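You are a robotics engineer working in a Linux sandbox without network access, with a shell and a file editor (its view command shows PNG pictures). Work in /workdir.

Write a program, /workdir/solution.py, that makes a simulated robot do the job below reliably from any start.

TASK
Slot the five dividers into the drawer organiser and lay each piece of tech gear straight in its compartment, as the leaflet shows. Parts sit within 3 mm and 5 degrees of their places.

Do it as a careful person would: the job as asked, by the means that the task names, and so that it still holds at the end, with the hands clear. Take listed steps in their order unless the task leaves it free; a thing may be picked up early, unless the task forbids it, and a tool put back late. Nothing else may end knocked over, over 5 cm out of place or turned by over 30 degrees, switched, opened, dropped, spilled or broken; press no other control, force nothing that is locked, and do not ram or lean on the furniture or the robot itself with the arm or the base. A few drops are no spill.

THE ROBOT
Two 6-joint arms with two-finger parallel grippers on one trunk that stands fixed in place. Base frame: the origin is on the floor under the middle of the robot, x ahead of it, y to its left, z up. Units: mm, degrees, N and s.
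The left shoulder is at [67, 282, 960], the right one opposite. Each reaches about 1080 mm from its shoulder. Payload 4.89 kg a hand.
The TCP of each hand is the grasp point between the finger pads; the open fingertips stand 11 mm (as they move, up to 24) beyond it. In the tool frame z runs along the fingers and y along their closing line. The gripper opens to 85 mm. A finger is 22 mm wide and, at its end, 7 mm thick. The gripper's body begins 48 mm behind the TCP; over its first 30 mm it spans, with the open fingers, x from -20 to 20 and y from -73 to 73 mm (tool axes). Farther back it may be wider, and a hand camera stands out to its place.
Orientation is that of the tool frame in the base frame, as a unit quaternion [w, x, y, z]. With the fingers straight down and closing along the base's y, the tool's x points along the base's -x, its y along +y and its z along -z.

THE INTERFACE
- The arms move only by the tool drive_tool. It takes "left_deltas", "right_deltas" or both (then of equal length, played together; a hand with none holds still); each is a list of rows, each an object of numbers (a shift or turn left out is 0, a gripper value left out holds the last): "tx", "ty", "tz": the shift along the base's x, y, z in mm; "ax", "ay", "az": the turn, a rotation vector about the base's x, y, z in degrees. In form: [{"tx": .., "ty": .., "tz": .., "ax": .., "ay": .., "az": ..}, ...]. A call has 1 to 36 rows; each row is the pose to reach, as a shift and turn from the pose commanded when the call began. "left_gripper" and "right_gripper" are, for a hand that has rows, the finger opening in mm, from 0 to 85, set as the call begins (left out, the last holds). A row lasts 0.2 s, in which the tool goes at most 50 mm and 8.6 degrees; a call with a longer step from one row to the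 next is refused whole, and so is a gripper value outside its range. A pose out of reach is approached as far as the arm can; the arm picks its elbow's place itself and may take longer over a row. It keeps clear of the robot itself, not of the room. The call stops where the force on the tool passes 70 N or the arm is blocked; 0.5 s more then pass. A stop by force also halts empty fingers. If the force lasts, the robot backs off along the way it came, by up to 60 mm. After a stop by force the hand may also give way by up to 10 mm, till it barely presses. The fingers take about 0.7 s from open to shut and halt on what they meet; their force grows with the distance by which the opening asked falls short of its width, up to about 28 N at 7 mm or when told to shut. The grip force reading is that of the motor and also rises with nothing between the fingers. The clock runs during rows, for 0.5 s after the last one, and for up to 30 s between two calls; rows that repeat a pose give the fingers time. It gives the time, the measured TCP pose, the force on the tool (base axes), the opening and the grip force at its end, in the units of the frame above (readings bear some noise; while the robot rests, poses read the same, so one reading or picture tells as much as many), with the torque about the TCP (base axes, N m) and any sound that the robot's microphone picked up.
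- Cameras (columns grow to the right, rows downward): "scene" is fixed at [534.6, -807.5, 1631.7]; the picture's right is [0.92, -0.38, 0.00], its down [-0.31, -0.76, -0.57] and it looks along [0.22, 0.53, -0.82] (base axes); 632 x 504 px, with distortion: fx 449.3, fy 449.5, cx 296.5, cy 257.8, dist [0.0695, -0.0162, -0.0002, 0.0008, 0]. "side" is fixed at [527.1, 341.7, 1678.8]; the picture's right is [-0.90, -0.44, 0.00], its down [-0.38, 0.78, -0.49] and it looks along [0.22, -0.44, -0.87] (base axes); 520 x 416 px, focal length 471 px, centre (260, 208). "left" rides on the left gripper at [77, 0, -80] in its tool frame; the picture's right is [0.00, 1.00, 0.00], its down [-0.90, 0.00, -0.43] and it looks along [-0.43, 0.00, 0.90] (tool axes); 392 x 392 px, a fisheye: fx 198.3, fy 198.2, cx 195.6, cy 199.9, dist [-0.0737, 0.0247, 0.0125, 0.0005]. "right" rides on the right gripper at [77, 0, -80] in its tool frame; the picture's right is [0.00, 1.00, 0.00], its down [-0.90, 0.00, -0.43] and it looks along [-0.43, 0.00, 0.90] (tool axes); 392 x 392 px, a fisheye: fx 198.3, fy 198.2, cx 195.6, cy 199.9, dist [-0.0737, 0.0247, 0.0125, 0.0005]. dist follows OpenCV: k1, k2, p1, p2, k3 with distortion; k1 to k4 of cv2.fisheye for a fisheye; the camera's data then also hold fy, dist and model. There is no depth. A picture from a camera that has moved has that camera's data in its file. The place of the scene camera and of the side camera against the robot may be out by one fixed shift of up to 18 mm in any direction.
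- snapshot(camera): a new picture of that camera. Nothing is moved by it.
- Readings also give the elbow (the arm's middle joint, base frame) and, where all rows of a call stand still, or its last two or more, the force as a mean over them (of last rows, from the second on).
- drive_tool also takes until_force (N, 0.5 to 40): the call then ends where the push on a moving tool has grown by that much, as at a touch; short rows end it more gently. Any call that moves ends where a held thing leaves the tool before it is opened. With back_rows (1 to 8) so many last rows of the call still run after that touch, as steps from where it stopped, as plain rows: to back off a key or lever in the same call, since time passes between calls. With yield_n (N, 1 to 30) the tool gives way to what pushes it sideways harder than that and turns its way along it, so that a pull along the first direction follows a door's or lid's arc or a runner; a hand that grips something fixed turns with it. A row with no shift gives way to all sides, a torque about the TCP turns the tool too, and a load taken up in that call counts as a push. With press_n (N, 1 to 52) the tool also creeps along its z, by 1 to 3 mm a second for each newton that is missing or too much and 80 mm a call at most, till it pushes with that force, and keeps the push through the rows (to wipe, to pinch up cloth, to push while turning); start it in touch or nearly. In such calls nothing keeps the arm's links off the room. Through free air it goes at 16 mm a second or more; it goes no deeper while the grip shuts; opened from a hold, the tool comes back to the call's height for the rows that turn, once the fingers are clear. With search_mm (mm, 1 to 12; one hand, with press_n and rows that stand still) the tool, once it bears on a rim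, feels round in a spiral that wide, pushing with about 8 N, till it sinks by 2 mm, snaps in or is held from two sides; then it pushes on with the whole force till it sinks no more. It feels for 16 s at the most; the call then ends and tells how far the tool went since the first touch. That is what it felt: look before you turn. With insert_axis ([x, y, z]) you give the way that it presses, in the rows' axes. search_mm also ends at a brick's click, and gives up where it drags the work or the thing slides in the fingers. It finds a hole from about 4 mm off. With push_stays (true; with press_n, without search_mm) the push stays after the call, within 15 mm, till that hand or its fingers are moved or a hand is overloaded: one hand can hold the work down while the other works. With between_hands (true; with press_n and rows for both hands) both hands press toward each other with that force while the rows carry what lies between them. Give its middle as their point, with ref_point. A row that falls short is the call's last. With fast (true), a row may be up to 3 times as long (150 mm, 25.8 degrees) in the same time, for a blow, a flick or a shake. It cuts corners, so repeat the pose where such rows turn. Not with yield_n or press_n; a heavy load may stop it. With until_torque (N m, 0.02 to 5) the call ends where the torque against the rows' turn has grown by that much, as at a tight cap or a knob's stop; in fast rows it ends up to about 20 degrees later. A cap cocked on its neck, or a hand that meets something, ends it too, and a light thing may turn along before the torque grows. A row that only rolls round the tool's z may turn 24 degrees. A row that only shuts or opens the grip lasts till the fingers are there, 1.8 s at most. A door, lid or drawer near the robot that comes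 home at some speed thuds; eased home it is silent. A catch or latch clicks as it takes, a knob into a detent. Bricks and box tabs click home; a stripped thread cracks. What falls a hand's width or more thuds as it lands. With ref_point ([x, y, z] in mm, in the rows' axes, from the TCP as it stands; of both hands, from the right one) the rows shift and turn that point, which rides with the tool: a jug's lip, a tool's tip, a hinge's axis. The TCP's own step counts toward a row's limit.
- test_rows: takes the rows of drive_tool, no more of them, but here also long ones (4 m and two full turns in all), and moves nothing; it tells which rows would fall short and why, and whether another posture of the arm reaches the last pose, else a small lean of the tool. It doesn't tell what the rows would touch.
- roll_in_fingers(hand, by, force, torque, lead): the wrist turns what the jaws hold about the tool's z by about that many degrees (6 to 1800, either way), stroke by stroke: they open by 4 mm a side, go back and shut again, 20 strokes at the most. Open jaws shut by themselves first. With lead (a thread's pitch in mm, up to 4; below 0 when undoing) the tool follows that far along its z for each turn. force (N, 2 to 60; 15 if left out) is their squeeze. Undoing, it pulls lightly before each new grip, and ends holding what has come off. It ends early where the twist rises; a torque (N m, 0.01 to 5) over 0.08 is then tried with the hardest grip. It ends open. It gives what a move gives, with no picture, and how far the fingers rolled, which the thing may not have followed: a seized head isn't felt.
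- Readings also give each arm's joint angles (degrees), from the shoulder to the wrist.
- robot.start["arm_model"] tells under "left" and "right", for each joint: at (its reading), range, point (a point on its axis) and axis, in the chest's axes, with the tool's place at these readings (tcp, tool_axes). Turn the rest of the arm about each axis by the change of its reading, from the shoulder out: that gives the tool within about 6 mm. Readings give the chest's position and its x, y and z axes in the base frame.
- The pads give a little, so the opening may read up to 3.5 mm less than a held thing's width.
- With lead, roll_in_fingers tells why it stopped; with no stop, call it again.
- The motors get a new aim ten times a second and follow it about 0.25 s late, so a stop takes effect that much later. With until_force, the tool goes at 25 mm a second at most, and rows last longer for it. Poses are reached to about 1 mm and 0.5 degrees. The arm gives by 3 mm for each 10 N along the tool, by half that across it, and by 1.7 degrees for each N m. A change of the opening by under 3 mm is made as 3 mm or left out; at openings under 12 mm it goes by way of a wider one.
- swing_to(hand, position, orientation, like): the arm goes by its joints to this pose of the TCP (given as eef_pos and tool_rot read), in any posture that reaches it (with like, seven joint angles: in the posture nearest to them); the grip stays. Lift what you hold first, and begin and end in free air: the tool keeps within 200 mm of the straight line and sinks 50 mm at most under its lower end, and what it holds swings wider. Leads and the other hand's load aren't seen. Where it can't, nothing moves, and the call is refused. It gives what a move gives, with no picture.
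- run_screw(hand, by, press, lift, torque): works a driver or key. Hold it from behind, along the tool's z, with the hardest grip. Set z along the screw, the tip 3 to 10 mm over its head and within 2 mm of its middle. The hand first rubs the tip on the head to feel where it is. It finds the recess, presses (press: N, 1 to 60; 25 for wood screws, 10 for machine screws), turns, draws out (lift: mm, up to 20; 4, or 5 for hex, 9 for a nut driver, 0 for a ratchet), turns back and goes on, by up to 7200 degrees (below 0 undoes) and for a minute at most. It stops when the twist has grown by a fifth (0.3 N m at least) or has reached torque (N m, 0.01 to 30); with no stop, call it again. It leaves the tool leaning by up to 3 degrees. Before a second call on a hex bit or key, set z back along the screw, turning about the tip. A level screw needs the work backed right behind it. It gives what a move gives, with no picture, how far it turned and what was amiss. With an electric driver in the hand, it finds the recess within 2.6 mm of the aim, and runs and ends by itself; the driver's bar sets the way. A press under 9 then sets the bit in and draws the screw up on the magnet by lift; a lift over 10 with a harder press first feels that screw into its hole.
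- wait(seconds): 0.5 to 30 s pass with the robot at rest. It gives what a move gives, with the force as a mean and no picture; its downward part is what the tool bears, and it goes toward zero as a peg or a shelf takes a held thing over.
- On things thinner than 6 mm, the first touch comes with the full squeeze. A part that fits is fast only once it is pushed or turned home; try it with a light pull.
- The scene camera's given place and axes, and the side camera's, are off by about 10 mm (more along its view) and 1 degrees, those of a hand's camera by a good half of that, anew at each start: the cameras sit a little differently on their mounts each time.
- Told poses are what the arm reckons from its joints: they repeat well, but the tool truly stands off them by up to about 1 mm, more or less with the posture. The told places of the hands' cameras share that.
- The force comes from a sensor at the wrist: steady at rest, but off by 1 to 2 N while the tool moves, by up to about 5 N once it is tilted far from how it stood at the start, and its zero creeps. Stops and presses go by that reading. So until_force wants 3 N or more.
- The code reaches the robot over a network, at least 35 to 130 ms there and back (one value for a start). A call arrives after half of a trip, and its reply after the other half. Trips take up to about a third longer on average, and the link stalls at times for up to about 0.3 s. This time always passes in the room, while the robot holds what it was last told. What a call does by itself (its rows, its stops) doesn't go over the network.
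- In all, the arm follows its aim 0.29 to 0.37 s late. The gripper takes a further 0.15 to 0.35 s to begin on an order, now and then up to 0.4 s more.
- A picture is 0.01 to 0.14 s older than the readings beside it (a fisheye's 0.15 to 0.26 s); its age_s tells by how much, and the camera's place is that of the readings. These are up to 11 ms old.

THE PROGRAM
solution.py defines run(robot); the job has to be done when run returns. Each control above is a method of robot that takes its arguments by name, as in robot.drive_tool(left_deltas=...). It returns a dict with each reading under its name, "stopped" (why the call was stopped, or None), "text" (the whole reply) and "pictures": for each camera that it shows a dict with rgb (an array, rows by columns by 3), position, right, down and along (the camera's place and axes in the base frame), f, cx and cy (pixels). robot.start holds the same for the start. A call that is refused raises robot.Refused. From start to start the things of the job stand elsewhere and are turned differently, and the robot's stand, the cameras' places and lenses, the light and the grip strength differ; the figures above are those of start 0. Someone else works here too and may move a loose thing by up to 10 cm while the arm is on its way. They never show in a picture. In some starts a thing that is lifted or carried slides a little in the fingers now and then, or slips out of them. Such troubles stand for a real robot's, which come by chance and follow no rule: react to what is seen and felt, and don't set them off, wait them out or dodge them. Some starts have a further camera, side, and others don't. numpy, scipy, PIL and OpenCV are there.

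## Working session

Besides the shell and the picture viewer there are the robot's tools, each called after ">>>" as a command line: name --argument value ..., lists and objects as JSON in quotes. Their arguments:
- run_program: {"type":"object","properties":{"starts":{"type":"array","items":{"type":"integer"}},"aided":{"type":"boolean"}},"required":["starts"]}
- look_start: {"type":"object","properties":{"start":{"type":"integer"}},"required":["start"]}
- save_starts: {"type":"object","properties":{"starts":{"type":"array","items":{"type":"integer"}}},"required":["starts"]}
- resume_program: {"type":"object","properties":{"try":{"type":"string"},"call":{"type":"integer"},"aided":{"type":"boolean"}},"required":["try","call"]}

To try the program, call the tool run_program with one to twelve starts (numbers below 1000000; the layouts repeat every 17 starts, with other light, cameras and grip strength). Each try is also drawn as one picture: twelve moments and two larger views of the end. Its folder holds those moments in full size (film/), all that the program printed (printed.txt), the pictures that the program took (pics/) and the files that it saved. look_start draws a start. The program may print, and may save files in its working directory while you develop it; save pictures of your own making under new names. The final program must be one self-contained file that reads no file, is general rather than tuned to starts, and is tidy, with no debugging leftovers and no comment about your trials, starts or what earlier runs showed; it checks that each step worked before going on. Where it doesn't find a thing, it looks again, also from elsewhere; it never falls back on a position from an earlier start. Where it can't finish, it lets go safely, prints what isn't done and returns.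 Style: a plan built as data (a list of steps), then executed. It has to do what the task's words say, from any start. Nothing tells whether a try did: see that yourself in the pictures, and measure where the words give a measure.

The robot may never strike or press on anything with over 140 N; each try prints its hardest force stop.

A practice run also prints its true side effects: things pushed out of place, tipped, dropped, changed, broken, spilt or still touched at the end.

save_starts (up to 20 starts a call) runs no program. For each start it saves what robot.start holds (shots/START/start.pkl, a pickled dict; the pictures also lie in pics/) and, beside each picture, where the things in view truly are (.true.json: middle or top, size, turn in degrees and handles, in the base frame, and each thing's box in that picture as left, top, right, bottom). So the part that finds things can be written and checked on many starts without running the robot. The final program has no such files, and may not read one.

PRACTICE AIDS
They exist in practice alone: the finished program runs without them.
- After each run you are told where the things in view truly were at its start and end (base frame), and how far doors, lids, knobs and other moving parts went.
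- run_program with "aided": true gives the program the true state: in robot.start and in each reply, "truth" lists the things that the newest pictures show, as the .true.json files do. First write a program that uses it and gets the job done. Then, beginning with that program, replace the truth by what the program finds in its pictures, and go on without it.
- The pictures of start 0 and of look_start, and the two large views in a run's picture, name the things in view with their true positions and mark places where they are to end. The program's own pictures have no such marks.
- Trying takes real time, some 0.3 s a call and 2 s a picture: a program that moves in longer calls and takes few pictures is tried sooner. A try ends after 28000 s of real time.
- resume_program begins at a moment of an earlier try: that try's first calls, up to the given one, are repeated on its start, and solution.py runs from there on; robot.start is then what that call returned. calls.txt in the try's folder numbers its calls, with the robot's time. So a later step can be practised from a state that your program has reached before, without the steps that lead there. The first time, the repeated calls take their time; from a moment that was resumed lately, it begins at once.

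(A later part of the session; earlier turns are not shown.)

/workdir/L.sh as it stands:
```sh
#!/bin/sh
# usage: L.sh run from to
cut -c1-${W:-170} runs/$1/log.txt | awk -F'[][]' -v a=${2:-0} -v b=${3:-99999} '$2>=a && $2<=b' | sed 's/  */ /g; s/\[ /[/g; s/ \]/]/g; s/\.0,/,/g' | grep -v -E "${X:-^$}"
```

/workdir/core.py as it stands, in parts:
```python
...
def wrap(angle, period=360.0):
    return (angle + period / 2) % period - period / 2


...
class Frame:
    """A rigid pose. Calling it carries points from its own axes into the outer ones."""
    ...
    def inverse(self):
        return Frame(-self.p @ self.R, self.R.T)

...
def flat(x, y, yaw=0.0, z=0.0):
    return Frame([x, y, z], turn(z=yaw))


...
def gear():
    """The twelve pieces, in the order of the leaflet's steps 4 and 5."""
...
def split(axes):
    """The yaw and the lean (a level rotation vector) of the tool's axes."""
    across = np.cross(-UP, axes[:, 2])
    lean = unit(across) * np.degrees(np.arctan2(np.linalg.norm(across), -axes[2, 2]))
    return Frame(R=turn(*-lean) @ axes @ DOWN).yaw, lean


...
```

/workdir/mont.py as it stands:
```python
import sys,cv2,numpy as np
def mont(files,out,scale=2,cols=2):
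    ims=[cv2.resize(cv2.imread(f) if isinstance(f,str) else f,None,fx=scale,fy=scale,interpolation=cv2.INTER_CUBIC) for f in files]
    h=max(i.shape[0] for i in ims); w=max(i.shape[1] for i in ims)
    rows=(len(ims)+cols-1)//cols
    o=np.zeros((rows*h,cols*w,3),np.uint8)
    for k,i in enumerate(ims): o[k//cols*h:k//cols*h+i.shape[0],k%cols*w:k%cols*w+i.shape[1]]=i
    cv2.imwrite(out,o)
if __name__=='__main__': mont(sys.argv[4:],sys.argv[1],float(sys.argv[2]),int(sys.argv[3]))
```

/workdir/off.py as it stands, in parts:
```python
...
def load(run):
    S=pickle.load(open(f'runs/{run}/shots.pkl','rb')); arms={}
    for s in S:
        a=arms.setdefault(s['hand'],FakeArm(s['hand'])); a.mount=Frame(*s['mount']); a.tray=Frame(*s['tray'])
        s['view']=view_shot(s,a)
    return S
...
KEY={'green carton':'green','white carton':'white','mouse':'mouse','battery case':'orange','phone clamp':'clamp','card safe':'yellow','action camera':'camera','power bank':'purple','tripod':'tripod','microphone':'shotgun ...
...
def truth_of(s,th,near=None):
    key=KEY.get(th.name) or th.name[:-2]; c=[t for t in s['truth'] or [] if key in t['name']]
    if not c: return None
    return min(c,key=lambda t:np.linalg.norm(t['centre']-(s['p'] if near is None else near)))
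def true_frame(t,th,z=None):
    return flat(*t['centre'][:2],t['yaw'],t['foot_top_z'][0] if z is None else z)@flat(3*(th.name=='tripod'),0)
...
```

>>> run_program --starts '[2,7,10,13]' --aided true

```text
start 2: the program ran to its end; ended at 1977 s after 738 calls; force stops 0; side effects: none; picture: runs/021_start2/film.png
truly, at the start (base frame, mm): drawer organiser middle [732.0, -202.0, 757.0], turned -89.0 degrees; long divider middle [882.0, -192.0, 758.0], turned -89.0 degrees; long divider middle [906.0, -191.0, 758.0], turned -89.0 degrees; short divider middle [930.0, -191.0, 758.0], turned -89.0 degrees; short divider middle [954.0, -191.0, 758.0], turned -89.0 degrees; short divider middle [978.0, -190.0, 758.0], turned -89.0 degrees; pink travel mouse middle [751.0, -442.0, 755.0], turned -3.0 degrees; green clip microphone carton middle [722.0, 41.0, 757.0], turned -4.0 degrees; purple power bank middle [692.0, 155.0, 752.0], turned -176.0 degrees; mini shotgun microphone middle [814.0, -593.0, 757.0], turned 72.0 degrees; white watch strap carton middle [882.0, 205.0, 752.0], turned -49.0 degrees; folded red tripod middle [977.0, -541.0, 753.0], turned 86.0 degrees; blue phone clamp middle [966.0, 54.0, 756.0], turned 90.0 degrees; orange battery case middle [892.0, -682.0, 750.0], turned 97.0 degrees; grey action camera middle [634.0, -582.0, 761.0], turned 145.0 degrees; yellow card safe middle [873.0, 69.0, 750.0], turned -96.0 degrees
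truly, at the end (base frame, mm): drawer organiser middle [719.0, -200.0, 757.0], turned -86.0 degrees; long divider middle [687.0, -202.0, 758.0], turned -86.0 degrees; long divider middle [751.0, -198.0, 758.0], turned -86.0 degrees; short divider middle [714.0, -136.0, 758.0], turned -176.0 degrees; short divider middle [719.0, -200.0, 758.0], turned -176.0 degrees; short divider middle [723.0, -265.0, 758.0], turned -176.0 degrees; pink travel mouse middle [636.0, -86.0, 759.0], turned -87.0 degrees; green clip microphone carton middle [786.0, -74.0, 761.0], turned -87.0 degrees; purple power bank middle [802.0, -315.0, 756.0], turned -86.0 degrees; mini shotgun microphone middle [652.0, -327.0, 761.0], turned -86.0 degrees; white watch strap carton middle [710.0, -79.0, 756.0], turned -86.0 degrees; folded red tripod middle [727.0, -319.0, 757.0], turned -86.0 degrees; blue phone clamp middle [643.0, -173.0, 760.0], turned 3.0 degrees; orange battery case middle [791.0, -163.0, 754.0], turned -176.0 degrees; grey action camera middle [647.0, -237.0, 765.0], turned 4.0 degrees; yellow card safe middle [796.0, -226.0, 754.0], turned -176.0 degrees
mouse: the fingers met something
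charger: it isn't where it was
All is in place.

start 7: the program ran to its end; ended at 1862 s after 708 calls; force stops 0; side effects: none; picture: runs/021_start7/film.png
truly, at the start (base frame, mm): drawer organiser middle [712.0, -186.0, 757.0], turned -90.0 degrees; long divider middle [869.0, -220.0, 758.0], turned -93.0 degrees; long divider middle [893.0, -221.0, 758.0], turned -93.0 degrees; short divider middle [917.0, -223.0, 758.0], turned -93.0 degrees; short divider middle [941.0, -224.0, 758.0], turned -93.0 degrees; short divider middle [965.0, -226.0, 758.0], turned -93.0 degrees; pink travel mouse middle [745.0, -461.0, 755.0], turned -23.0 degrees; green clip microphone carton middle [783.0, 94.0, 757.0], turned 11.0 degrees; purple power bank middle [872.0, 194.0, 752.0], turned 106.0 degrees; mini shotgun microphone middle [860.0, -490.0, 757.0], turned -91.0 degrees; white watch strap carton middle [905.0, 65.0, 752.0], turned -179.0 degrees; folded red tripod middle [740.0, -573.0, 753.0], turned -96.0 degrees; blue phone clamp middle [654.0, 148.0, 756.0], turned 82.0 degrees; orange battery case middle [633.0, -472.0, 750.0], turned 29.0 degrees; grey action camera middle [969.0, -543.0, 761.0], turned -171.0 degrees; yellow card safe middle [693.0, 234.0, 750.0], turned -144.0 degrees
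truly, at the end (base frame, mm): drawer organiser middle [709.0, -187.0, 757.0], turned -90.0 degrees; long divider middle [677.0, -186.0, 758.0], turned -90.0 degrees; long divider middle [741.0, -187.0, 758.0], turned -90.0 degrees; short divider middle [710.0, -122.0, 758.0], turned 179.0 degrees; short divider middle [709.0, -187.0, 758.0], turned 180.0 degrees; short divider middle [708.0, -252.0, 758.0], turned 179.0 degrees; pink travel mouse middle [636.0, -64.0, 759.0], turned -91.0 degrees; green clip microphone carton middle [785.0, -67.0, 761.0], turned 90.0 degrees; purple power bank middle [783.0, -310.0, 756.0], turned -91.0 degrees; mini shotgun microphone middle [633.0, -308.0, 761.0], turned -91.0 degrees; white watch strap carton middle [709.0, -66.0, 756.0], turned 89.0 degrees; folded red tripod middle [708.0, -307.0, 757.0], turned -91.0 degrees; blue phone clamp middle [633.0, -154.0, 760.0], turned 0.0 degrees; orange battery case middle [783.0, -155.0, 754.0], turned 0.0 degrees; grey action camera middle [634.0, -218.0, 765.0], turned -1.0 degrees; yellow card safe middle [784.0, -220.0, 754.0], turned 179.0 degrees
long divider 2: the organiser wasn't seen clearly
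All is in place.

start 10: the program ran to its end; ended at 2138 s after 802 calls; force stops 0; side effects: none; picture: runs/021_start10/film.png
truly, at the start (base frame, mm): drawer organiser middle [730.0, -125.0, 757.0], turned -90.0 degrees; long divider middle [879.0, -122.0, 758.0], turned -92.0 degrees; long divider middle [903.0, -122.0, 758.0], turned -92.0 degrees; short divider middle [927.0, -123.0, 758.0], turned -92.0 degrees; short divider middle [951.0, -124.0, 758.0], turned -92.0 degrees; short divider middle [975.0, -124.0, 758.0], turned -92.0 degrees; pink travel mouse middle [671.0, -356.0, 755.0], turned -5.0 degrees; green clip microphone carton middle [662.0, 281.0, 757.0], turned 72.0 degrees; purple power bank middle [921.0, 249.0, 752.0], turned -58.0 degrees; mini shotgun microphone middle [1028.0, -455.0, 757.0], turned -32.0 degrees; white watch strap carton middle [801.0, 235.0, 752.0], turned 16.0 degrees; folded red tripod middle [811.0, -546.0, 753.0], turned -172.0 degrees; blue phone clamp middle [784.0, 169.0, 756.0], turned 12.0 degrees; orange battery case middle [906.0, -376.0, 750.0], turned 103.0 degrees; grey action camera middle [660.0, -556.0, 761.0], turned -149.0 degrees; yellow card safe middle [642.0, 143.0, 750.0], turned -122.0 degrees
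truly, at the end (base frame, mm): drawer organiser middle [730.0, -122.0, 757.0], turned -91.0 degrees; long divider middle [698.0, -122.0, 758.0], turned -91.0 degrees; long divider middle [763.0, -123.0, 758.0], turned -91.0 degrees; short divider middle [732.0, -58.0, 758.0], turned 179.0 degrees; short divider middle [731.0, -123.0, 758.0], turned 179.0 degrees; short divider middle [730.0, -188.0, 758.0], turned 179.0 degrees; pink travel mouse middle [658.0, 2.0, 759.0], turned -92.0 degrees; green clip microphone carton middle [808.0, -2.0, 761.0], turned -91.0 degrees; purple power bank middle [804.0, -244.0, 756.0], turned -90.0 degrees; mini shotgun microphone middle [654.0, -243.0, 761.0], turned -91.0 degrees; white watch strap carton middle [731.0, 2.0, 756.0], turned -91.0 degrees; folded red tripod middle [729.0, -242.0, 757.0], turned -91.0 degrees; blue phone clamp middle [655.0, -88.0, 760.0], turned 0.0 degrees; orange battery case middle [807.0, -91.0, 754.0], turned 179.0 degrees; grey action camera middle [656.0, -153.0, 765.0], turned -1.0 degrees; yellow card safe middle [805.0, -156.0, 754.0], turned 179.0 degrees
All is in place.

start 13: the program ran to its end; ended at 2403 s after 896 calls; force stops 0; side effects: none; picture: runs/021_start13/film.png
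truly, at the start (base frame, mm): drawer organiser middle [714.0, -134.0, 757.0], turned -91.0 degrees; long divider middle [860.0, -82.0, 758.0], turned -90.0 degrees; long divider middle [884.0, -82.0, 758.0], turned -90.0 degrees; short divider middle [908.0, -82.0, 758.0], turned -90.0 degrees; short divider middle [932.0, -82.0, 758.0], turned -90.0 degrees; short divider middle [956.0, -82.0, 758.0], turned -90.0 degrees; pink travel mouse middle [742.0, -557.0, 755.0], turned -73.0 degrees; green clip microphone carton middle [645.0, 152.0, 757.0], turned 55.0 degrees; purple power bank middle [915.0, 145.0, 752.0], turned 175.0 degrees; mini shotgun microphone middle [886.0, -372.0, 757.0], turned -2.0 degrees; white watch strap carton middle [770.0, 308.0, 752.0], turned 127.0 degrees; folded red tripod middle [667.0, -429.0, 753.0], turned 179.0 degrees; blue phone clamp middle [801.0, 132.0, 756.0], turned 4.0 degrees; orange battery case middle [950.0, -481.0, 750.0], turned -50.0 degrees; grey action camera middle [830.0, -446.0, 761.0], turned 171.0 degrees; yellow card safe middle [904.0, 317.0, 750.0], turned 99.0 degrees
truly, at the end (base frame, mm): drawer organiser middle [716.0, -133.0, 757.0], turned -91.0 degrees; long divider middle [685.0, -132.0, 758.0], turned -91.0 degrees; long divider middle [748.0, -133.0, 758.0], turned -90.0 degrees; short divider middle [717.0, -68.0, 758.0], turned 179.0 degrees; short divider middle [716.0, -133.0, 758.0], turned 179.0 degrees; short divider middle [716.0, -198.0, 758.0], turned 179.0 degrees; pink travel mouse middle [643.0, -12.0, 759.0], turned -92.0 degrees; green clip microphone carton middle [791.0, -12.0, 761.0], turned 90.0 degrees; purple power bank middle [791.0, -257.0, 756.0], turned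 -91.0 degrees; mini shotgun microphone middle [641.0, -254.0, 761.0], turned -91.0 degrees; white watch strap carton middle [717.0, -11.0, 756.0], turned 90.0 degrees; folded red tripod middle [716.0, -254.0, 757.0], turned -90.0 degrees; blue phone clamp middle [641.0, -99.0, 760.0], turned -1.0 degrees; orange battery case middle [793.0, -101.0, 754.0], turned 0.0 degrees; grey action camera middle [641.0, -164.0, 765.0], turned 0.0 degrees; yellow card safe middle [792.0, -165.0, 754.0], turned 179.0 degrees
mouse: the fingers met something
mouse: the fingers didn't close on it
All is in place.
```

```bash
cd /workdir; ls runs/021_start2; ls ev*.py 2>/dev/null; X=" tray|closed False|hover|  over|  down" ./L.sh 021_start2 | head -150
```

```text
calls.txt
film
film.png
log.txt
log2.txt
pics
printed.txt
shots.pkl
solution.py
[31] right [-1.11 0.56 2.5] [-0.61 0.32 -0.57] [731.59 -202.44 739.8] 1.05 0.9968674444719328
[38] rack [-7.8 -9.7 0.] -0.01 0.95
[38] leaflet [1006.9 -215.8 739.8] -1.65 0.43997092111749986
[44] survey ['green carton', 'charger', 'phone clamp', 'card safe', 'power bank'] [0, 0, 0, None, 0, 0, 'white carton [104.5 968.6 0.2] -49']
[75] left [0.12 -7.56 8.93] [0.12 0.38 0.52] [732.65 -203.63 739.3] 0.98 0.9990342313755595
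[81] survey [] [0, 0, None, 0, 0, 0, 0, None, 0, 0, 0, 0]
[90] rack [-0.1 -0.1 0.] -0.01 0.97
[90] long divider 1 [('right', 14, [91, 0, -0, 0.0], [0, 0, 32.3])] cost 0.4 to [-32. 0. 4.] [0. 0. 1.]
[97] over [-0.1 -0.6 0.2] 0 [0. -0.1 42.] [0.08 0.08 -0.16]
[97] shifts [[-0, -0.3], [-0.6, -0.5]]
[100] down [-0.1 -0.3 0.4] 4.0
[110] TRAY [-0.1 -1.6 0.] 0.04 1.0
[115] check 2 [-0.3 -0.4] -0.0 0.95 truth [-0.6 0. 0.] -0
[123] rack [0.2 -0.4 0.] -0.03 0.97
[123] long divider 2 [('right', 14, [91, 0, -0, 0.0], [0, 0, 32.3])] cost 0.4 to [32. 0. 4.] [0. 0. 1.]
[130] over [-0.4 -0.5 -0.3] 0 [-0. -0. 42.5] [-0.08 0.08 -0.12]
[130] shifts [[-0, -0.5], [-1.1, -0.4]]
[133] down [0.5 -0.6 0.1] 4.0
[143] TRAY [-0.1 -1.6 0.] -0.05 0.99
[148] check 2 [0.3 -0.1] 0.0 0.96 truth [0.6 -0. 0.] -0
[156] rack [-0.1 -0.5 0.] 0.01 0.97
[156] short divider 1 [('right', 14, [91, 0, -0, 0.0], [0, 0, 32.3])] cost 0.3 to [0. 64. 4.] [0. 0. 1.]
[164] over [0.4 -0.2 1.2] 0 [0.1 0. 42.] [0.11 0. -0.24]
[164] shifts [[-0.1, -0.5], [1.2, -0.4]]
[168] down [-0.1 0.4 -0.1] 4.0
[178] TRAY [-0.1 -0. 0.] -0.01 1.0
[183] check 2 [0.4 0.2] 0.2 0.78 truth [0.2 -0.4 0.] -0
[191] rack [0.1 -0.9 0.] 0.18 0.98
[191] short divider 2 [('right', 14, [91, 10, 0, -0.0], [2.3, -0, 33.8])] cost 0.7 to [0. 0. 4.] [0. 0. 1.]
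[199] over [0.8 0. 0.4] -0 [0.5 0.7 41.8] [0. 0.13 0.24]
[199] shifts [[-0.3, -0.3], [1.2, -0.0]]
[203] down [-0. -0.1 -0.2] 4.0
[213] TRAY [-0. -0. 0.] 0.03 0.99
[218] check 2 [0.3 -0.3] 0.1 0.81 truth [0. 0. 0.] -0
[226] rack [-0.3 -0.8 0.] -0.15 0.96
[226] short divider 3 [('right', 19, [91, 10, -4, 0.0], [2.3, -0.9, 34.2])] cost 2.2 to [-0. -64. 4.] [0. 0. 1.]
[234] over [-0. 0.1 0.1] -0 [0.5 0.1 42.1] [0.23 0.02 0.22]
[234] shifts [[-0.2, -0.6], [0.7, -0.6]]
[238] down [-0.3 0.1 0.] 4.0
[248] TRAY [-0. -0. 0.] -0.04 1.0
[253] check 2 [-0.2 -0.7] 0.1 0.85 truth [-0.2 -0.6 0.] -0
[256] sight [0.2 0.4 0.] 0.0 1.0 0.59 truth [0.4 0.2 0.2] 0
[256] green carton [('left', 64, [-4, 0, -0, 0.0], [0, 0, 31.0])] cost 0.2 to [75. 122. 4.] [0. 0. 1.]
[264] over [-0.4 1.1 0.7] -0 [-0.2 -0.1 42.5] [-0.08 -0.24 0.18]
[265] down [-0. -0.3 0.1] 49.2
[272] check 2 [0.4 0.6] -0.6 0.99 truth [1.3 1.2 0.] -1
[274] sight [0.3 -0.6 0.] -0.2 1.0 0.86 truth [-0.8 -0.1 0.2] -0
[274] white carton [('left', 44, [-49, 0, -0, 0.0], [0, 0, 28.4])] cost 0.5 to [0. 122. 4.] [0. 0. 1.]
[281] over [0.8 -0.9 0.5] 0 [-0. -0. 42.7] [-0.24 -0.08 -0.31]
[282] down [0.2 -0.2 -0.2] 29.5
[289] check 2 [0.2 0.] -0.2 0.9 truth [-0. 0.2 0.] -0
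[293] sight [-0.2 -0.4 0.] 1.3 0.76 0.7 truth [1.1 0.1 -0.3] 0
[293] mouse [('right', 69.5, [-3, 0, -0, 0.0], [-15, 0, 22.8])] cost 1.1 to [-75. 122. 4.] [0. 0. 1.]
[301] over [1.1 -0.1 0.3] -0 [-0.1 0.1 42.4] [0.08 -0.08 0.11]
[302] down [0.6 0.2 6.] 54.5
[303] down [0.5 0.2 0.2] 54.5
[320] TRAY [-1.9 2. 0.] 0.06 1.0
[320] check 2 [2.8 -0.7] 0.7 0.71 truth [2.6 0.3 -0.5] -1
[338] check 7 [2.3 0.7] -1.5 0.77 truth [2.6 0.3 -0.5] -1
[338] mouse [('left', 62.2, [-88, 20, -12, 0.0], [-12, -1.7, 41.2])] cost 13.5 to [-75. 122. 4.] [0. 0. 1.]
[342] closed True [-1.2 -3.3 10.8] 62.5 55.5 0.1
[344] SETBACK the fingers met something
[356] hunt [653. -85. 740.] -> [-74.9 119.8 19.5] [-0. -0. 1.] -89 merit 1.34 truth [-0.3 0.7 -0.3] -1
[359] sight [0.2 0.2 0.] -0.7 0.96 0.9 truth [0.2 -0.1 0.2] 1
[359] battery case [('right', 47, [-84, 0, -0, 0.0], [0, 0, 27.1])] cost 0.9 to [75. 32. 4.] [0. 0. 1.]
[367] over [-0.1 -0.3 0.7] -0 [0.1 -0. 42.5] [0.12 -0.11 -0.06]
[368] down [-0.3 -0. -0.2] 32.8
[375] check 2 [-0.6 -0.2] 0.5 0.89 truth [-0.4 0.6 0.] -0
[378] sight [25.1 12.8 0.] 88.3 0.24 0.0 truth None
[378] SETBACK it isn't where it was
[389] hunt [811. 40. 740.] -> [105.7 295.1 18.] [-0. 0. 1.] 52 merit 1.4 truth None
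[392] sight [-0.1 0.2 0.] -0.0 0.94 0.82 truth None
[392] charger [('left', 44, [-38, -0, 0, 0.0], [0, 0, 35.4])] cost 0.3 to [-0. 32. 4.] [0. 0. 1.]
[399] over None [-0.7 -0.4 42.6] [0.12 -0.11 -0.1]
[407] TRAY [-10.7 4.2 0.] 3.06 0.92
[409] over None [0.1 -0.1 42.2] [0.12 -0.11 -0.07]
[410] down [0.1 -0.1 0.5] 30.0
[417] check 2 [-0.2 0.] 0.1 0.93 truth None
[421] sight [0.3 -0.2 0.] -0.2 0.8 0.41 truth [-0.4 -0.2 -0.3] -0
[421] phone clamp [('left', 47.8, [89, -20, -8, 0.0], [4.2, 1.6, 31.2])] cost 5.2 to [-75. 32. 4.] [0. 0. 1.]
[429] over [1.4 -2.1 -2.] -0 tilt 8 vs 0 [-0.1 0.1 41.7] [0.19 0.06 0.31]
[430] down [0.1 0.2 4.5] 33.2
[431] down [0.1 0.2 4.5] 33.2
[438] check 2 [0.7 -0.5] -1.1 0.64 truth [1.1 -0.6 -0.5] -1
[442] sight [-0.3 0. 0.] 0.0 1.0 0.86 truth [0.1 -0.4 -0.3] -0
[442] card safe [('right', 46, [84, 20, -2, 0.0], [-4.2, 0, 29.6])] cost 2.1 to [75. -32. 4.] [0. 0. 1.]
[450] over [0.4 0.4 0.5] 0 [-0.1 -0.3 42.2] [0.01 0.19 -0.31]
[451] down [0.2 -0.1 0.2] 32.0
[458] check 2 [0.3 1.3] 0.1 0.81 truth [-0.1 0.5 -0.5] -0
[461] sight [0.6 -0.2 0.] -0.4 0.86 0.84 truth None
[461] earbud case [('right', 46, [-30, 0, -0, 0.0], [0, 0, 28.2])] cost 0.8 to [-0. -32. 4.] [0. 0. 1.]
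[469] over None [-0.3 -0.1 41.9] [-0.01 0.16 -0.5]
[470] down [0.3 -0.2 -0.1] 32.0
[478] check 2 [-1.6 -0.2] 1.2 0.78 truth None
[496] check 7 [-1.7 -0.1] 0.2 0.7 truth None
[498] sight [0.7 -0.3 0.] -1.1 0.81 0.53 truth [-0.1 -0.8 0.2] 0
[498] action camera [('right', 40, [-35, 0, -0, 0.0], [-11, 3, 41.7])] cost 3.7 to [-30. -299. 0.] [0. 0. 1.]
[506] down [0. -0.4 0.1] 26.0
[511] sight [-0.9 0.3 0.] -0.2 0.89 0.57 truth [0.9 0.3 0.2] 0
[511] action camera [('right', 40, [-0, 0, -0, 0.0], [-11, 3, 41.7])] cost 0.8 to [-75. -32. 4.] [0. 0. 1.]
[518] over [0.7 0.7 -0.] -0 [0. 0.1 42.1] [0.24 -0.34 0.09]
[519] down [0.1 0.2 0.1] 26.0
[526] check 2 [1. 1.] 0.4 0.84 truth [0.5 0.3 0.] -0
[528] sight [-0.7 -0.1 0.] 0.3 0.78 0.76 truth [-0.7 -0.4 0.2] 0
[528] power bank [('right', 64, [4, 0, -0, 0.0], [0, 0, 26.0])] cost 0.3 to [75. -122. 4.] [0. 0. 1.]
[536] over [-0.2 -0.1 0.1] -0 [-0.2 -0.3 42.1] [0.08 -0.08 0.15]
[537] down [0.1 0.2 -0.] 50.0
[545] check 2 [-1.3 -0.4] -0.1 0.76 truth [-1.3 -0.5 0.] -0
[548] sight [0. -0. 0.] 0.1 0.98 0.68 truth [0.6 -0.7 0.2] -0
[548] tripod [('right', 41, [-94, -0, -4, 0.0], [6, 0.9, 27.3])] cost 1.9 to [-0. -122. 4.] [0. 0. 1.]
[557] over [0.5 0.2 0.4] 0 [0.5 -0.2 41.8] [0.16 0.01 -0.18]
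[558] down [0.1 0. 0.2] 26.0
[567] check 2 [0.1 -0.2] 0.1 0.86 truth [0.3 -0.6 0.] -0
[569] sight [0.2 -0.2 0.] 0.3 0.97 0.69 truth [0.5 0.4 -0.3] 0
[569] microphone [('right', 49, [-108, 0, -0, 0.0], [4, 0, 30.0])] cost 0.3 to [-75. -122. 4.] [0. 0. 1.]
[578] over [0.2 0. -0.4] 0 [0.3 -0.1 42.1] [0.01 -0.16 -0.18]
[579] down [0.1 -0.1 0.1] 34.8
[588] check 2 [-0. -0.4] -0.1 0.91 truth [-0.2 -1. -0.5] -0
[594] check 2 [0.6 0.1] -0.6 0.95 truth [1.2 0.9 0.] -1
[599] check 2 [0.2 -0.1] -0.1 0.94 truth [0.7 -0.2 0.] -0
[604] check 2 [2.2 -0.4] 0.9 0.73 truth [2.3 0.5 -0.5] -1
[623] check 7 [2.2 0.6] -1.9 0.76 truth [2.3 0.5 -0.5] -1
[628] check 2 [-0.5 0.3] -0.0 0.96 truth [-0.5 -0.3 0.] -0
[633] check 2 [0.2 -0.1] 0.9 0.9 truth None
[639] check 2 [0.9 0.3] -0.8 0.65 truth [1.2 0.4 -0.5] -1
[645] check 2 [0.5 1.5] -0.4 0.83 truth [-0.1 0.5 -0.5] -0
[662] check 7 [0.2 1.] -0.2 0.91 truth [-0.1 0.5 -0.5] -0
[669] check 2 [-1.6 -0.1] 0.5 0.72 truth None
[687] check 7 [-1.5 -0.2] 0.4 0.74 truth None
[700] TRAY [-0.1 -0.8 0.] -0.07 0.98
[700] check 2 [1.1 1.4] 0.4 0.76 truth [0.5 0.2 0.] -0
[717] check 7 [1. 1.3] 0.3 0.81 truth [0.5 0.2 0.] -0
[724] check 2 [-1.3 -0.3] -0.1 0.69 truth [-1.4 -0.4 0.] -0
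[730] check 2 [0.2 -0.1] 0.1 0.89 truth [0.3 -0.5 0.] -0
[736] check 2 [-0.1 -0.4] -0.1 0.9 truth [-0.1 -0.9 -0.5] -0
[738] end, cpu 120 pictures 240 t 1977.2
```

View /workdir/runs/021_start2/film.png

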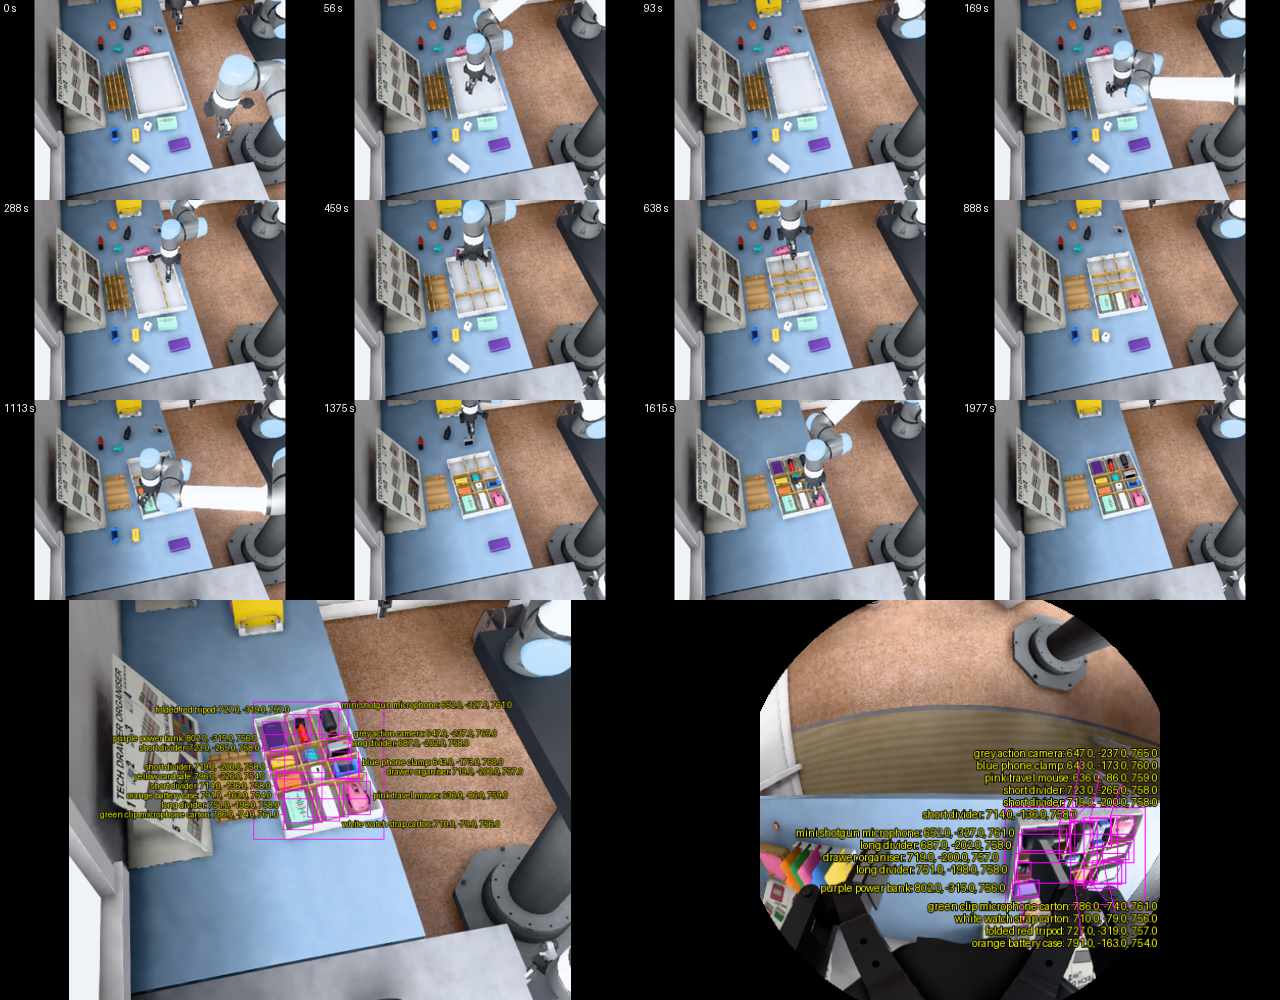

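```bash
cd /workdir && cat > ev.py <<'E'
"""end errors from the last truth of each run's shots"""
from off import *
import sys
for run in sys.argv[1:]:
    S=pickle.load(open(f'runs/{run}/shots.pkl','rb')); last={}
    out=[]
    for th in gear():
        if th.name not in KEY: continue
        for s in S[::-1]:
            t=truth_of(s,th); o=[q for q in s['truth'] or [] if 'organiser' in q['name']]
            if t and o: break
        else: continue
        tray=flat(*o[0]['centre'][:2],Frame(*s['tray']).yaw,740)
        e=(tray@th.place).inverse()@true_frame(t,th,744)
        out.append(f"{th.name.split()[-1][:6]} {np.hypot(*e.p[:2]):.1f}/{abs(wrap(e.yaw,th.period)):.0f}")
    print(run,' '.join(out))
E
python ev.py 021_start2 021_start7 021_start10 021_start13; for s in 7 10 13; do echo == $s; grep -E "SETBACK|TRAY|hunt|STOP|TEXT|leaflet|rake|GAVE|end," runs/021_start$s/log.txt | cut -c1-170| sed 's/  */ /g'; grep -A12 "] mouse" runs/021_start$s/log.txt | grep -v -E " tray|hover" | cut -c1-150 | sed 's/  */ /g'; done
```

```text
021_start2 carton 1.4/1 carton 0.8/0 mouse 2.4/1 case 0.6/0 clamp 1.2/1 safe 0.6/0 camera 0.6/0 bank 1.4/0 tripod 0.6/0 microp 0.9/0
021_start7 carton 1.4/0 carton 1.4/1 mouse 1.1/1 case 1.4/0 clamp 1.3/0 safe 0.5/1 camera 0.5/1 bank 0.4/1 tripod 1.0/1 microp 0.4/1
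021_start10 carton 1.8/0 carton 2.1/0 mouse 1.8/1 case 1.6/0 clamp 1.1/1 safe 1.1/0 camera 1.4/0 bank 1.1/1 tripod 1.1/0 microp 0.5/0
021_start13 carton 1.4/1 carton 0.4/1 mouse 1.9/1 case 1.8/1 clamp 1.2/0 safe 1.6/0 camera 0.4/1 bank 1.8/0 tripod 2.4/1 microp 1.4/0
== 7
[38] leaflet [1001.9 -161.3 739.9] 0.02 0.9076344364999024
[110] TRAY [-0.3 0. 0. ] 0.1 0.87
[143] TRAY [-1.2 -1.6 0. ] 0.14 0.6
[143] SETBACK the organiser wasn't seen clearly
[155] hunt [ 744. -186. 740.] -> [32.1 -0.3 18. ] [-0. 0. 1.] 89 merit 1.16 truth [-1.7 0.2 0.1] -0
[184] TRAY [-0.9 -1. 0. ] 0.2 0.83
[219] TRAY [-1.2 0.2 0. ] -0.28 0.99
[254] TRAY [-0.6 0.1 0. ] -0.04 0.95
[355] TRAY [-0.8 0.1 0. ] 0.09 0.71
[410] TRAY [0.7 0. 0. ] -0.14 0.95
[629] TRAY [ 0.1 -0.5 0. ] 0.02 0.86
[676] TRAY [-0.2 -0. 0. ] 0.02 0.93
[708] end, cpu 105 pictures 237 t 1861.6
[302] mouse [('right', 69.5, [-23.0, 0.0, -0.0, 0.0], [-15.0, 0.0, 22.8])] cost 1.0 to [-75. 122. 4.] [0. 0. 1.]
[306] closed False [-0.2 -0.2 -0.3] 54.7 55.5 36.8
[309] over [-0.1 -0.4 0.6] -1 [-0.1 -0.2 42. ] [ 0.16 -0. 0.07]
[310] down [-0.3 0.1 0.1] 54.7
[319] check 2 [-0.7 1.3] -3.0 0.64 truth [-0.4 -0. -0.5] -1
[338] check 7 [-0. 1.2] -2.6 0.79 truth [-0.4 -0. -0.5] -1
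[340] sight [-0.7 1.5 0. ] 0.4 0.97 0.73 truth [-1.3 -0.6 0.1] 0
[340] battery case [('right', 47.0, [29.0, 0.0, -0.0, 0.0], [0.0, 0.0, 27.1])] cost 1.1 to [75. 32. 4.] [0. 0. 1.]
== 10
[38] leaflet [1002.1 -111.3 739.3] 0.09 0.7365015411856319
[110] TRAY [-0.1 -0.5 0. ] 0.07 0.94
[143] TRAY [0.1 0.1 0. ] -0.02 0.99
[178] TRAY [-0.1 -0. 0. ] 0.08 0.99
[213] TRAY [-0.1 -0.1 0. ] -0.02 0.96
[248] TRAY [-0.1 0. 0. ] -0.03 0.98
[389] TRAY [-0.2 1.6 0. ] -0.28 0.97
[488] TRAY [0.1 1.2 0. ] -0.15 0.98
[681] TRAY [0.6 0.7 0. ] 0.02 0.97
[802] end, cpu 84 pictures 266 t 2138.1
[344] mouse [('right', 62.5, [-4.0, 0.0, -0.0, 0.0], [-15.0, 0.0, 22.8])] cost 1.8 to [-75. 122. 4.] [0. 0. 1.]
[348] closed False [0.3 0.2 0.2] 54.7 55.5 34.9
[352] over [-0.5 0.3 -0. ] -1 tilt 1 vs 0 [ 0.7 0.3 42.3] [ 0.24 0.08 -0.03]
[353] down [-0.1 0.2 0.5] 54.7
[362] check 2 [-0.9 1.5] -3.0 0.71 truth [-1.6 1.4 -0.5] -2
[389] TRAY [-0.2 1.6 0. ] -0.28 0.97
[389] check 7 [-0.8 1.2] -2.6 0.74 truth [-1.3 0.7 -0.5] -1
[392] sight [-0.5 0.5 0. ] 0.5 0.97 0.85 truth [-0.8 1.3 0.7] 0
[392] battery case [('right', 47.0, [-77.0, 0.0, -0.0, 0.0], [0.0, 0.0, 27.1])] cost 0.9 to [75. 32. 4.] [0. 0. 1.]
== 13
[38] leaflet [1002.9 -113.5 740.4] 0.02 0.892532831271186
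[110] TRAY [ 0.2 -1. 0. ] -0.05 0.98
[143] TRAY [-0. -0.1 0. ] -0.0 0.99
[178] TRAY [-0.4 -0.4 0. ] 0.08 0.98
[213] TRAY [-0.1 0.1 0. ] 0.0 0.98
[257] TRAY [ 2.7 -0.5 0. ] 0.38 1.0
[363] TRAY [-0.1 2.8 0. ] -0.39 1.0
[387] SETBACK the fingers met something
[399] hunt [644. -15. 740.] -> [-74.9 119.4 19.5] [ 0. -0. 1.] -92 merit 1.33 truth [-1.3 -0.3 -0.9] -0
[406] SETBACK the fingers didn't close on it
[418] hunt [643. -14. 740.] -> [-74.7 119.8 19.5] [ 0. -0. 1.] -93 merit 1.35 truth [-0.9 -0.6 -0.9] 1
[846] TRAY [0.3 0.5 0. ] 0.02 1.0
[896] end, cpu 148 pictures 289 t 2402.8
[337] mouse [('right', 69.5, [-73.0, 0.0, -0.0, 0.0], [-15.0, 0.0, 22.8])] cost 1.2 to [-75. 122. 4.] [0. 0. 1.]
[341] closed False [0.2 0. 0.3] 54.8 55.5 34.5
[345] over [ 0.2 -0.1 -0.5] 0 [ 0.6 0.2 42.5] [-0.24 0.08 0.2 ]
[346] down [-0.2 0.1 0.2] 54.8
[363] TRAY [-0.1 2.8 0. ] -0.39 1.0
[363] check 2 [2.3 0.7] -3.8 0.65 truth [ 2.9 0.6 -0.5] -1
[381] check 7 [2.8 1. ] -2.5 0.79 truth [ 2.9 0.6 -0.5] -1
[381] mouse [('left', 62.2, [-91.0, 19.0, -13.0, 0.0], [-12.0, -1.7, 41.2])] cost 13.0 to [-75. 122. 4.] [0. 0. 1.]
[385] closed True [-1.9 -3.8 11.1] 62.4 55.5 0.2
[387] SETBACK the fingers met something
[399] hunt [644. -15. 740.] -> [-74.9 119.4 19.5] [ 0. -0. 1.] -92 merit 1.33 truth [-1.3 -0.3 -0.9] -0
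[399] mouse [('left', 50.9, [-92.0, 30.0, -1.0, 0.0], [37.2, 0.0, 38.0]), ('right', 75.5, [0.0, 0.0, -45.0, 0.0], [-21.2, 0.0, 24.8])] cost 13.9 to [ 
[404] closed False [ 0.4 -1.2 2.6] 32.0 43.9 3.1
[406] SETBACK the fingers didn't close on it
[418] hunt [643. -14. 740.] -> [-74.7 119.8 19.5] [ 0. -0. 1.] -93 merit 1.35 truth [-0.9 -0.6 -0.9] 1
[422] sight [ 0.2 -0.7 0. ] -0.0 1.0 0.89 truth [ 0.3 0.5 -0.4] -0
[422] battery case [('right', 47.0, [-50.0, 0.0, -0.0, 0.0], [0.0, 0.0, 27.1])] cost 1.1 to [75. 32. 4.] [0. 0. 1.]
[426] closed False [0. 0.3 0.1] 32.8 33 35.7
[429] over [-0.5 -0.4 0.3] 0 [-0.6 0.1 42.3] [-0.11 0. 0.21]
[430] down [ 0.4 -0.2 0.2] 32.8
```

```bash
cd /workdir && cat > tr.py <<'E'
from off import *
import sys
S=pickle.load(open(f'runs/{sys.argv[1]}/shots.pkl','rb')); prev=None
for s in S:
    o=[q for q in s['truth'] or [] if 'organiser' in q['name']]
    if o:
        c=(tuple(o[0]['centre'][:2]),o[0]['yaw'])
        if c!=prev: print(s['call'],s['tag'],np.array(c[0]).tolist(),c[1],'| mine',s['tray'] and s['tray'][0][:2].round(1))
        prev=c
E
for s in 2 13 10 7; do echo $s; python tr.py 021_start$s; done; ./L.sh 021_start13 325 365;  sed -n 340,350p runs/021_start13/calls.txt | cut -c1-300
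```

```text
2
3 calibrate [732.0, -202.0] -89.0 | mine None
104 tray [732.0, -204.0] -89.0 | mine [ 731.6 -202.4]
137 tray [732.0, -205.0] -89.0 | mine [ 731.5 -204. ]
309 check mouse [730.0, -203.0] -89.0 | mine [ 731.3 -205.7]
372 check battery case [730.0, -204.0] -89.0 | mine [ 729.4 -203.7]
399 over charger [719.0, -199.0] -86.0 | mine [ 729.4 -203.7]
414 check charger [719.0, -200.0] -86.0 | mine [ 718.6 -199.6]
13
3 calibrate [714.0, -134.0] -91.0 | mine None
104 tray [714.0, -135.0] -91.0 | mine [ 714.6 -135.4]
207 tray [713.0, -135.0] -91.0 | mine [ 714.4 -136.9]
243 over short divider 3 [714.0, -136.0] -90.0 | mine [ 714.2 -136.8]
251 tray [716.0, -136.0] -90.0 | mine [ 714.2 -136.8]
277 check green carton [717.0, -136.0] -90.0 | mine [ 716.9 -137.4]
312 check green carton [716.0, -136.0] -90.0 | mine [ 716.9 -137.4]
352 check mouse [716.0, -133.0] -91.0 | mine [ 716.9 -137.4]
434 check battery case [716.0, -134.0] -91.0 | mine [ 716.8 -134.6]
528 check card safe [716.0, -133.0] -91.0 | mine [ 716.8 -134.6]
10
3 calibrate [730.0, -125.0] -90.0 | mine None
104 tray [730.0, -126.0] -90.0 | mine [ 730.8 -123.7]
359 check mouse [730.0, -124.0] -91.0 | mine [ 730.3 -124.2]
440 check phone clamp [730.0, -123.0] -91.0 | mine [ 730.1 -122.7]
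540 check action camera [730.0, -122.0] -91.0 | mine [ 730.2 -121.5]
7
3 calibrate [712.0, -186.0] -90.0 | mine None
137 tray [712.0, -187.0] -91.0 | mine [ 712.1 -185.8]
178 tray [712.0, -187.0] -90.0 | mine [ 712.1 -185.8]
213 tray [709.0, -187.0] -90.0 | mine [ 711.2 -186.8]
296 check white carton [708.0, -187.0] -90.0 | mine [ 709.4 -186.5]
316 check mouse [709.0, -187.0] -90.0 | mine [ 709.4 -186.5]
[325] over [1.2 1.7 -1.1] 0 [0.2 0.1 41.8] [-0. -0.16 0.09]
[325] tray [0.4 0.7 0.] -0.03 1.0
[326] down [0. 0.1 0.2] 29.6
[333] tray [-0.1 0.4 0.] 0.01 1.0
[333] check 2 [0. -0.7] 0.2 0.99 truth [0. -0.6 0.] 0
[337] sight [-0.5 0.1 0.] -0.2 0.88 0.68 truth [0. 0.1 -0.9] 0
[337] mouse [('right', 69.5, [-73, 0, -0, 0.0], [-15, 0, 22.8])] cost 1.2 to [-75. 122. 4.] [0. 0. 1.]
[339] hover [0.2 -0.3 0.] 0.6 0.75
[341] closed False [0.2 0. 0.3] 54.8 55.5 34.5
[345] over [0.2 -0.1 -0.5] 0 [0.6 0.2 42.5] [-0.24 0.08 0.2]
[345] tray [-0.3 1.1 0.] 0.0 0.95
[346] down [-0.2 0.1 0.2] 54.8
[355] tray [-0.6 3.1 0.] -0.38 0.99
[363] TRAY [-0.1 2.8 0.] -0.39 1.0
[363] check 2 [2.3 0.7] -3.8 0.65 truth [2.9 0.6 -0.5] -1
340 888.4 s drive_tool
341 890.7 s drive_tool
342 892.0 s drive_tool
343 897.1 s drive_tool
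344 898.9 s drive_tool
345 899.0 s snapshot
346 903.1 s drive_tool
347 905.4 s drive_tool
348 907.5 s drive_tool
349 913.1 s drive_tool
350 918.2 s drive_tool
```

```bash
cd /workdir && cat > solution.py <<'E'
import numpy as np, cv2
def run(robot):
    def rep(tag,r):
        s=robot.snapshot(camera='right')
        T={t['name']:t for t in s['truth']}
        o=T.get('drawer organiser'); m=T.get('pink travel mouse')
        print(tag,r['stopped'] and r['stopped'][:30],np.round(r['right_eef_pos'],1),np.round(r['right_force'],1),r['right_gripper_width'],o and (o['centre'],o['yaw'],o.get('tilt')),m and (m['centre'],m['yaw'],m.get('tilt')))
    rep('start',robot.start)
    for d in (12,6,6,6,4,4,3):
        rep(d,robot.drive_tool(right_deltas=[{'tz':-d*k/4} for k in (1,2,3,4,4)]))
    rep('feel',robot.drive_tool(right_deltas=[{'tz':-2.8},{'tz':-5.6}],until_force=4))
    rep('open',robot.drive_tool(right_deltas=[{}]*6,right_gripper=59))
    for d in (4,8,12,24):
        rep(d,robot.drive_tool(right_deltas=[{'tz':d*k/2} for k in (1,2,2)]))
E
```

```text
(no output)
```

>>> resume_program --try "021_start13" --call 345 --aided true

```text
start 13: the program ran to its end; ended at 920 s after 27 calls; force stops 0; side effects: none; picture: runs/022_start13/film.png
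truly, at the start (base frame, mm): drawer organiser middle [714.0, -134.0, 757.0], turned -91.0 degrees; long divider middle [860.0, -82.0, 758.0], turned -90.0 degrees; long divider middle [884.0, -82.0, 758.0], turned -90.0 degrees; short divider middle [908.0, -82.0, 758.0], turned -90.0 degrees; short divider middle [932.0, -82.0, 758.0], turned -90.0 degrees; short divider middle [956.0, -82.0, 758.0], turned -90.0 degrees; pink travel mouse middle [742.0, -557.0, 755.0], turned -73.0 degrees; green clip microphone carton middle [645.0, 152.0, 757.0], turned 55.0 degrees; purple power bank middle [915.0, 145.0, 752.0], turned 175.0 degrees; mini shotgun microphone middle [886.0, -372.0, 757.0], turned -2.0 degrees; white watch strap carton middle [770.0, 308.0, 752.0], turned 127.0 degrees; folded red tripod middle [667.0, -429.0, 753.0], turned 179.0 degrees; blue phone clamp middle [801.0, 132.0, 756.0], turned 4.0 degrees; orange battery case middle [950.0, -481.0, 750.0], turned -50.0 degrees; grey action camera middle [830.0, -446.0, 761.0], turned 171.0 degrees; yellow card safe middle [904.0, 317.0, 750.0], turned 99.0 degrees
truly, at the end (base frame, mm): drawer organiser middle [716.0, -134.0, 757.0], turned -90.0 degrees; long divider middle [684.0, -134.0, 758.0], turned -90.0 degrees; long divider middle [747.0, -134.0, 758.0], turned -91.0 degrees; short divider middle [716.0, -68.0, 758.0], turned 180.0 degrees; short divider middle [716.0, -133.0, 758.0], turned 180.0 degrees; short divider middle [715.0, -199.0, 758.0], turned 180.0 degrees; pink travel mouse middle [643.0, -14.0, 759.0], turned -94.0 degrees; green clip microphone carton middle [791.0, -13.0, 761.0], turned 90.0 degrees; purple power bank middle [915.0, 145.0, 752.0], turned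 175.0 degrees; mini shotgun microphone middle [886.0, -372.0, 757.0], turned -2.0 degrees; white watch strap carton middle [716.0, -12.0, 756.0], turned 90.0 degrees; folded red tripod middle [667.0, -429.0, 753.0], turned 179.0 degrees; blue phone clamp middle [801.0, 132.0, 756.0], turned 4.0 degrees; orange battery case middle [950.0, -481.0, 750.0], turned -50.0 degrees; grey action camera middle [830.0, -446.0, 761.0], turned 171.0 degrees; yellow card safe middle [904.0, 317.0, 750.0], turned 99.0 degrees
start None [6.430e+02 1.000e-01 8.096e+02] [ 0.5 -0.4  0.7] 54.8 ([716.0, -136.0, 757.0], -90.0, 0) ([643.0, -15.0, 802.0], -90.0, 0)
12 None [6.430e+02 2.000e-01 7.973e+02] [ 0.1 -0.6 -0.6] 54.8 ([716.0, -136.0, 757.0], -90.0, 0) ([643.0, -15.0, 790.0], -90.0, 0)
6 None [6.430e+02 5.000e-01 7.919e+02] [ 1.2 -1.   0.1] 54.8 ([716.0, -136.0, 757.0], -90.0, 0) ([643.0, -14.0, 784.0], -90.0, 0)
6 None [6.429e+02 1.000e-01 7.853e+02] [ 0.7 -0.2  0.5] 54.8 ([716.0, -136.0, 757.0], -90.0, 0) ([643.0, -15.0, 777.0], -90.0, 0)
6 None [ 6.426e+02 -2.000e-01  7.795e+02] [-0.2 -0.9 -0.3] 54.8 ([716.0, -136.0, 757.0], -90.0, 0) ([643.0, -15.0, 772.0], -90.0, 0)
4 None [6.425e+02 1.000e-01 7.749e+02] [ 0.5 -0.6 -0.4] 54.8 ([716.0, -136.0, 757.0], -90.0, 0) ([643.0, -15.0, 767.0], -90.0, 0)
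4 None [642.4   0.  771.4] [ 0.5 -1.1  0.1] 54.8 ([716.0, -136.0, 757.0], -90.0, 0) ([643.0, -15.0, 763.0], -90.0, 0)
3 None [6.423e+02 1.000e-01 7.682e+02] [ 0.4 -1.2  0.3] 54.8 ([716.0, -136.0, 757.0], -90.0, 0) ([643.0, -15.0, 760.0], -90.0, 0)
feel stopped in row 2 (right hand): [6.423e+02 2.000e-01 7.674e+02] [ 0.4 -0.7  1.4] 54.8 ([716.0, -136.0, 757.0], -90.0, 0) ([643.0, -15.0, 759.0], -90.0, 0)
open None [6.419e+02 3.000e-01 7.673e+02] [-1.5 -0.9  0.4] 56.4 ([716.0, -136.0, 757.0], -90.0, 0) ([642.0, -15.0, 760.0], -90.0, 0)
4 None [ 6.427e+02 -2.000e-01  7.697e+02] [ 0.4 -0.1 -5.3] 56.4 ([717.0, -136.0, 758.0], -90.0, 0) ([642.0, -15.0, 762.0], -90.0, 0)
8 None [ 6.428e+02 -5.000e-01  7.775e+02] [ 1.3 -1.4 -5. ] 56.8 ([716.0, -136.0, 763.0], -90.0, 2) ([642.0, -15.0, 769.0], -90.0, 2)
12 None [ 6.426e+02 -2.000e-01  7.900e+02] [ 1.9 -1.4 -4.3] 58.4 ([715.0, -135.0, 768.0], -90.0, 5) ([642.0, -15.0, 777.0], -91.0, 5)
24 None [6.427e+02 3.000e-01 8.154e+02] [ 1.  -0.4 -0.7] 59.6 ([716.0, -134.0, 757.0], -90.0, 0) ([643.0, -14.0, 759.0], -94.0, 0)
```

```bash
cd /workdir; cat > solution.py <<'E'
import numpy as np
np.set_printoptions(suppress=True)
def run(robot):
    S={'r':robot.start}
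    def to(p,w=None,hold=2,step=30,**k):
        d=np.array(p,float)-S['r']['right_eef_pos']; n=int(np.ceil(np.linalg.norm(d)/step+1e-6))
        rows=[dict(zip(('tx','ty','tz'),(d*min(1,(i+1)/n)).tolist())) for i in range(n+hold)]
        if w is not None: k['right_gripper']=w
        S['r']=robot.drive_tool(right_deltas=rows,**k); return S['r']
    to((645,0,830)); to((645,152,830)); to((645,152,764)); to((645,152,764),80,6); to((645,152,850))
    for name,(x,y),w0 in (('60',(716.2,-168),24),):
        to((x,y,850),w0,6)
        for d in (1.5,3,5,7,10,13,16,19,22,25,27):
            z=772-d+22.8
            to((x,y,z),w0,4); to((x,y,z),None,2)
            r=to((x,y,z),50,7); w=r['right_gripper_width']
            tip=float(np.interp(w, [0, 20, 40, 50, 60, 72, 85], [24.3, 24.1, 22.6, 21, 18.8, 15.5, 11]))
            print(name,'depth',round(772-(r['right_eef_pos'][2]-tip),1),'w',w,'thick',round((60-w)/2,2),r['right_force'],r['right_finger_force'],r['right_eef_pos'])
            to(r['right_eef_pos'],w0,6)
        to((x,y,850))
E
```

```text
(no output)
```

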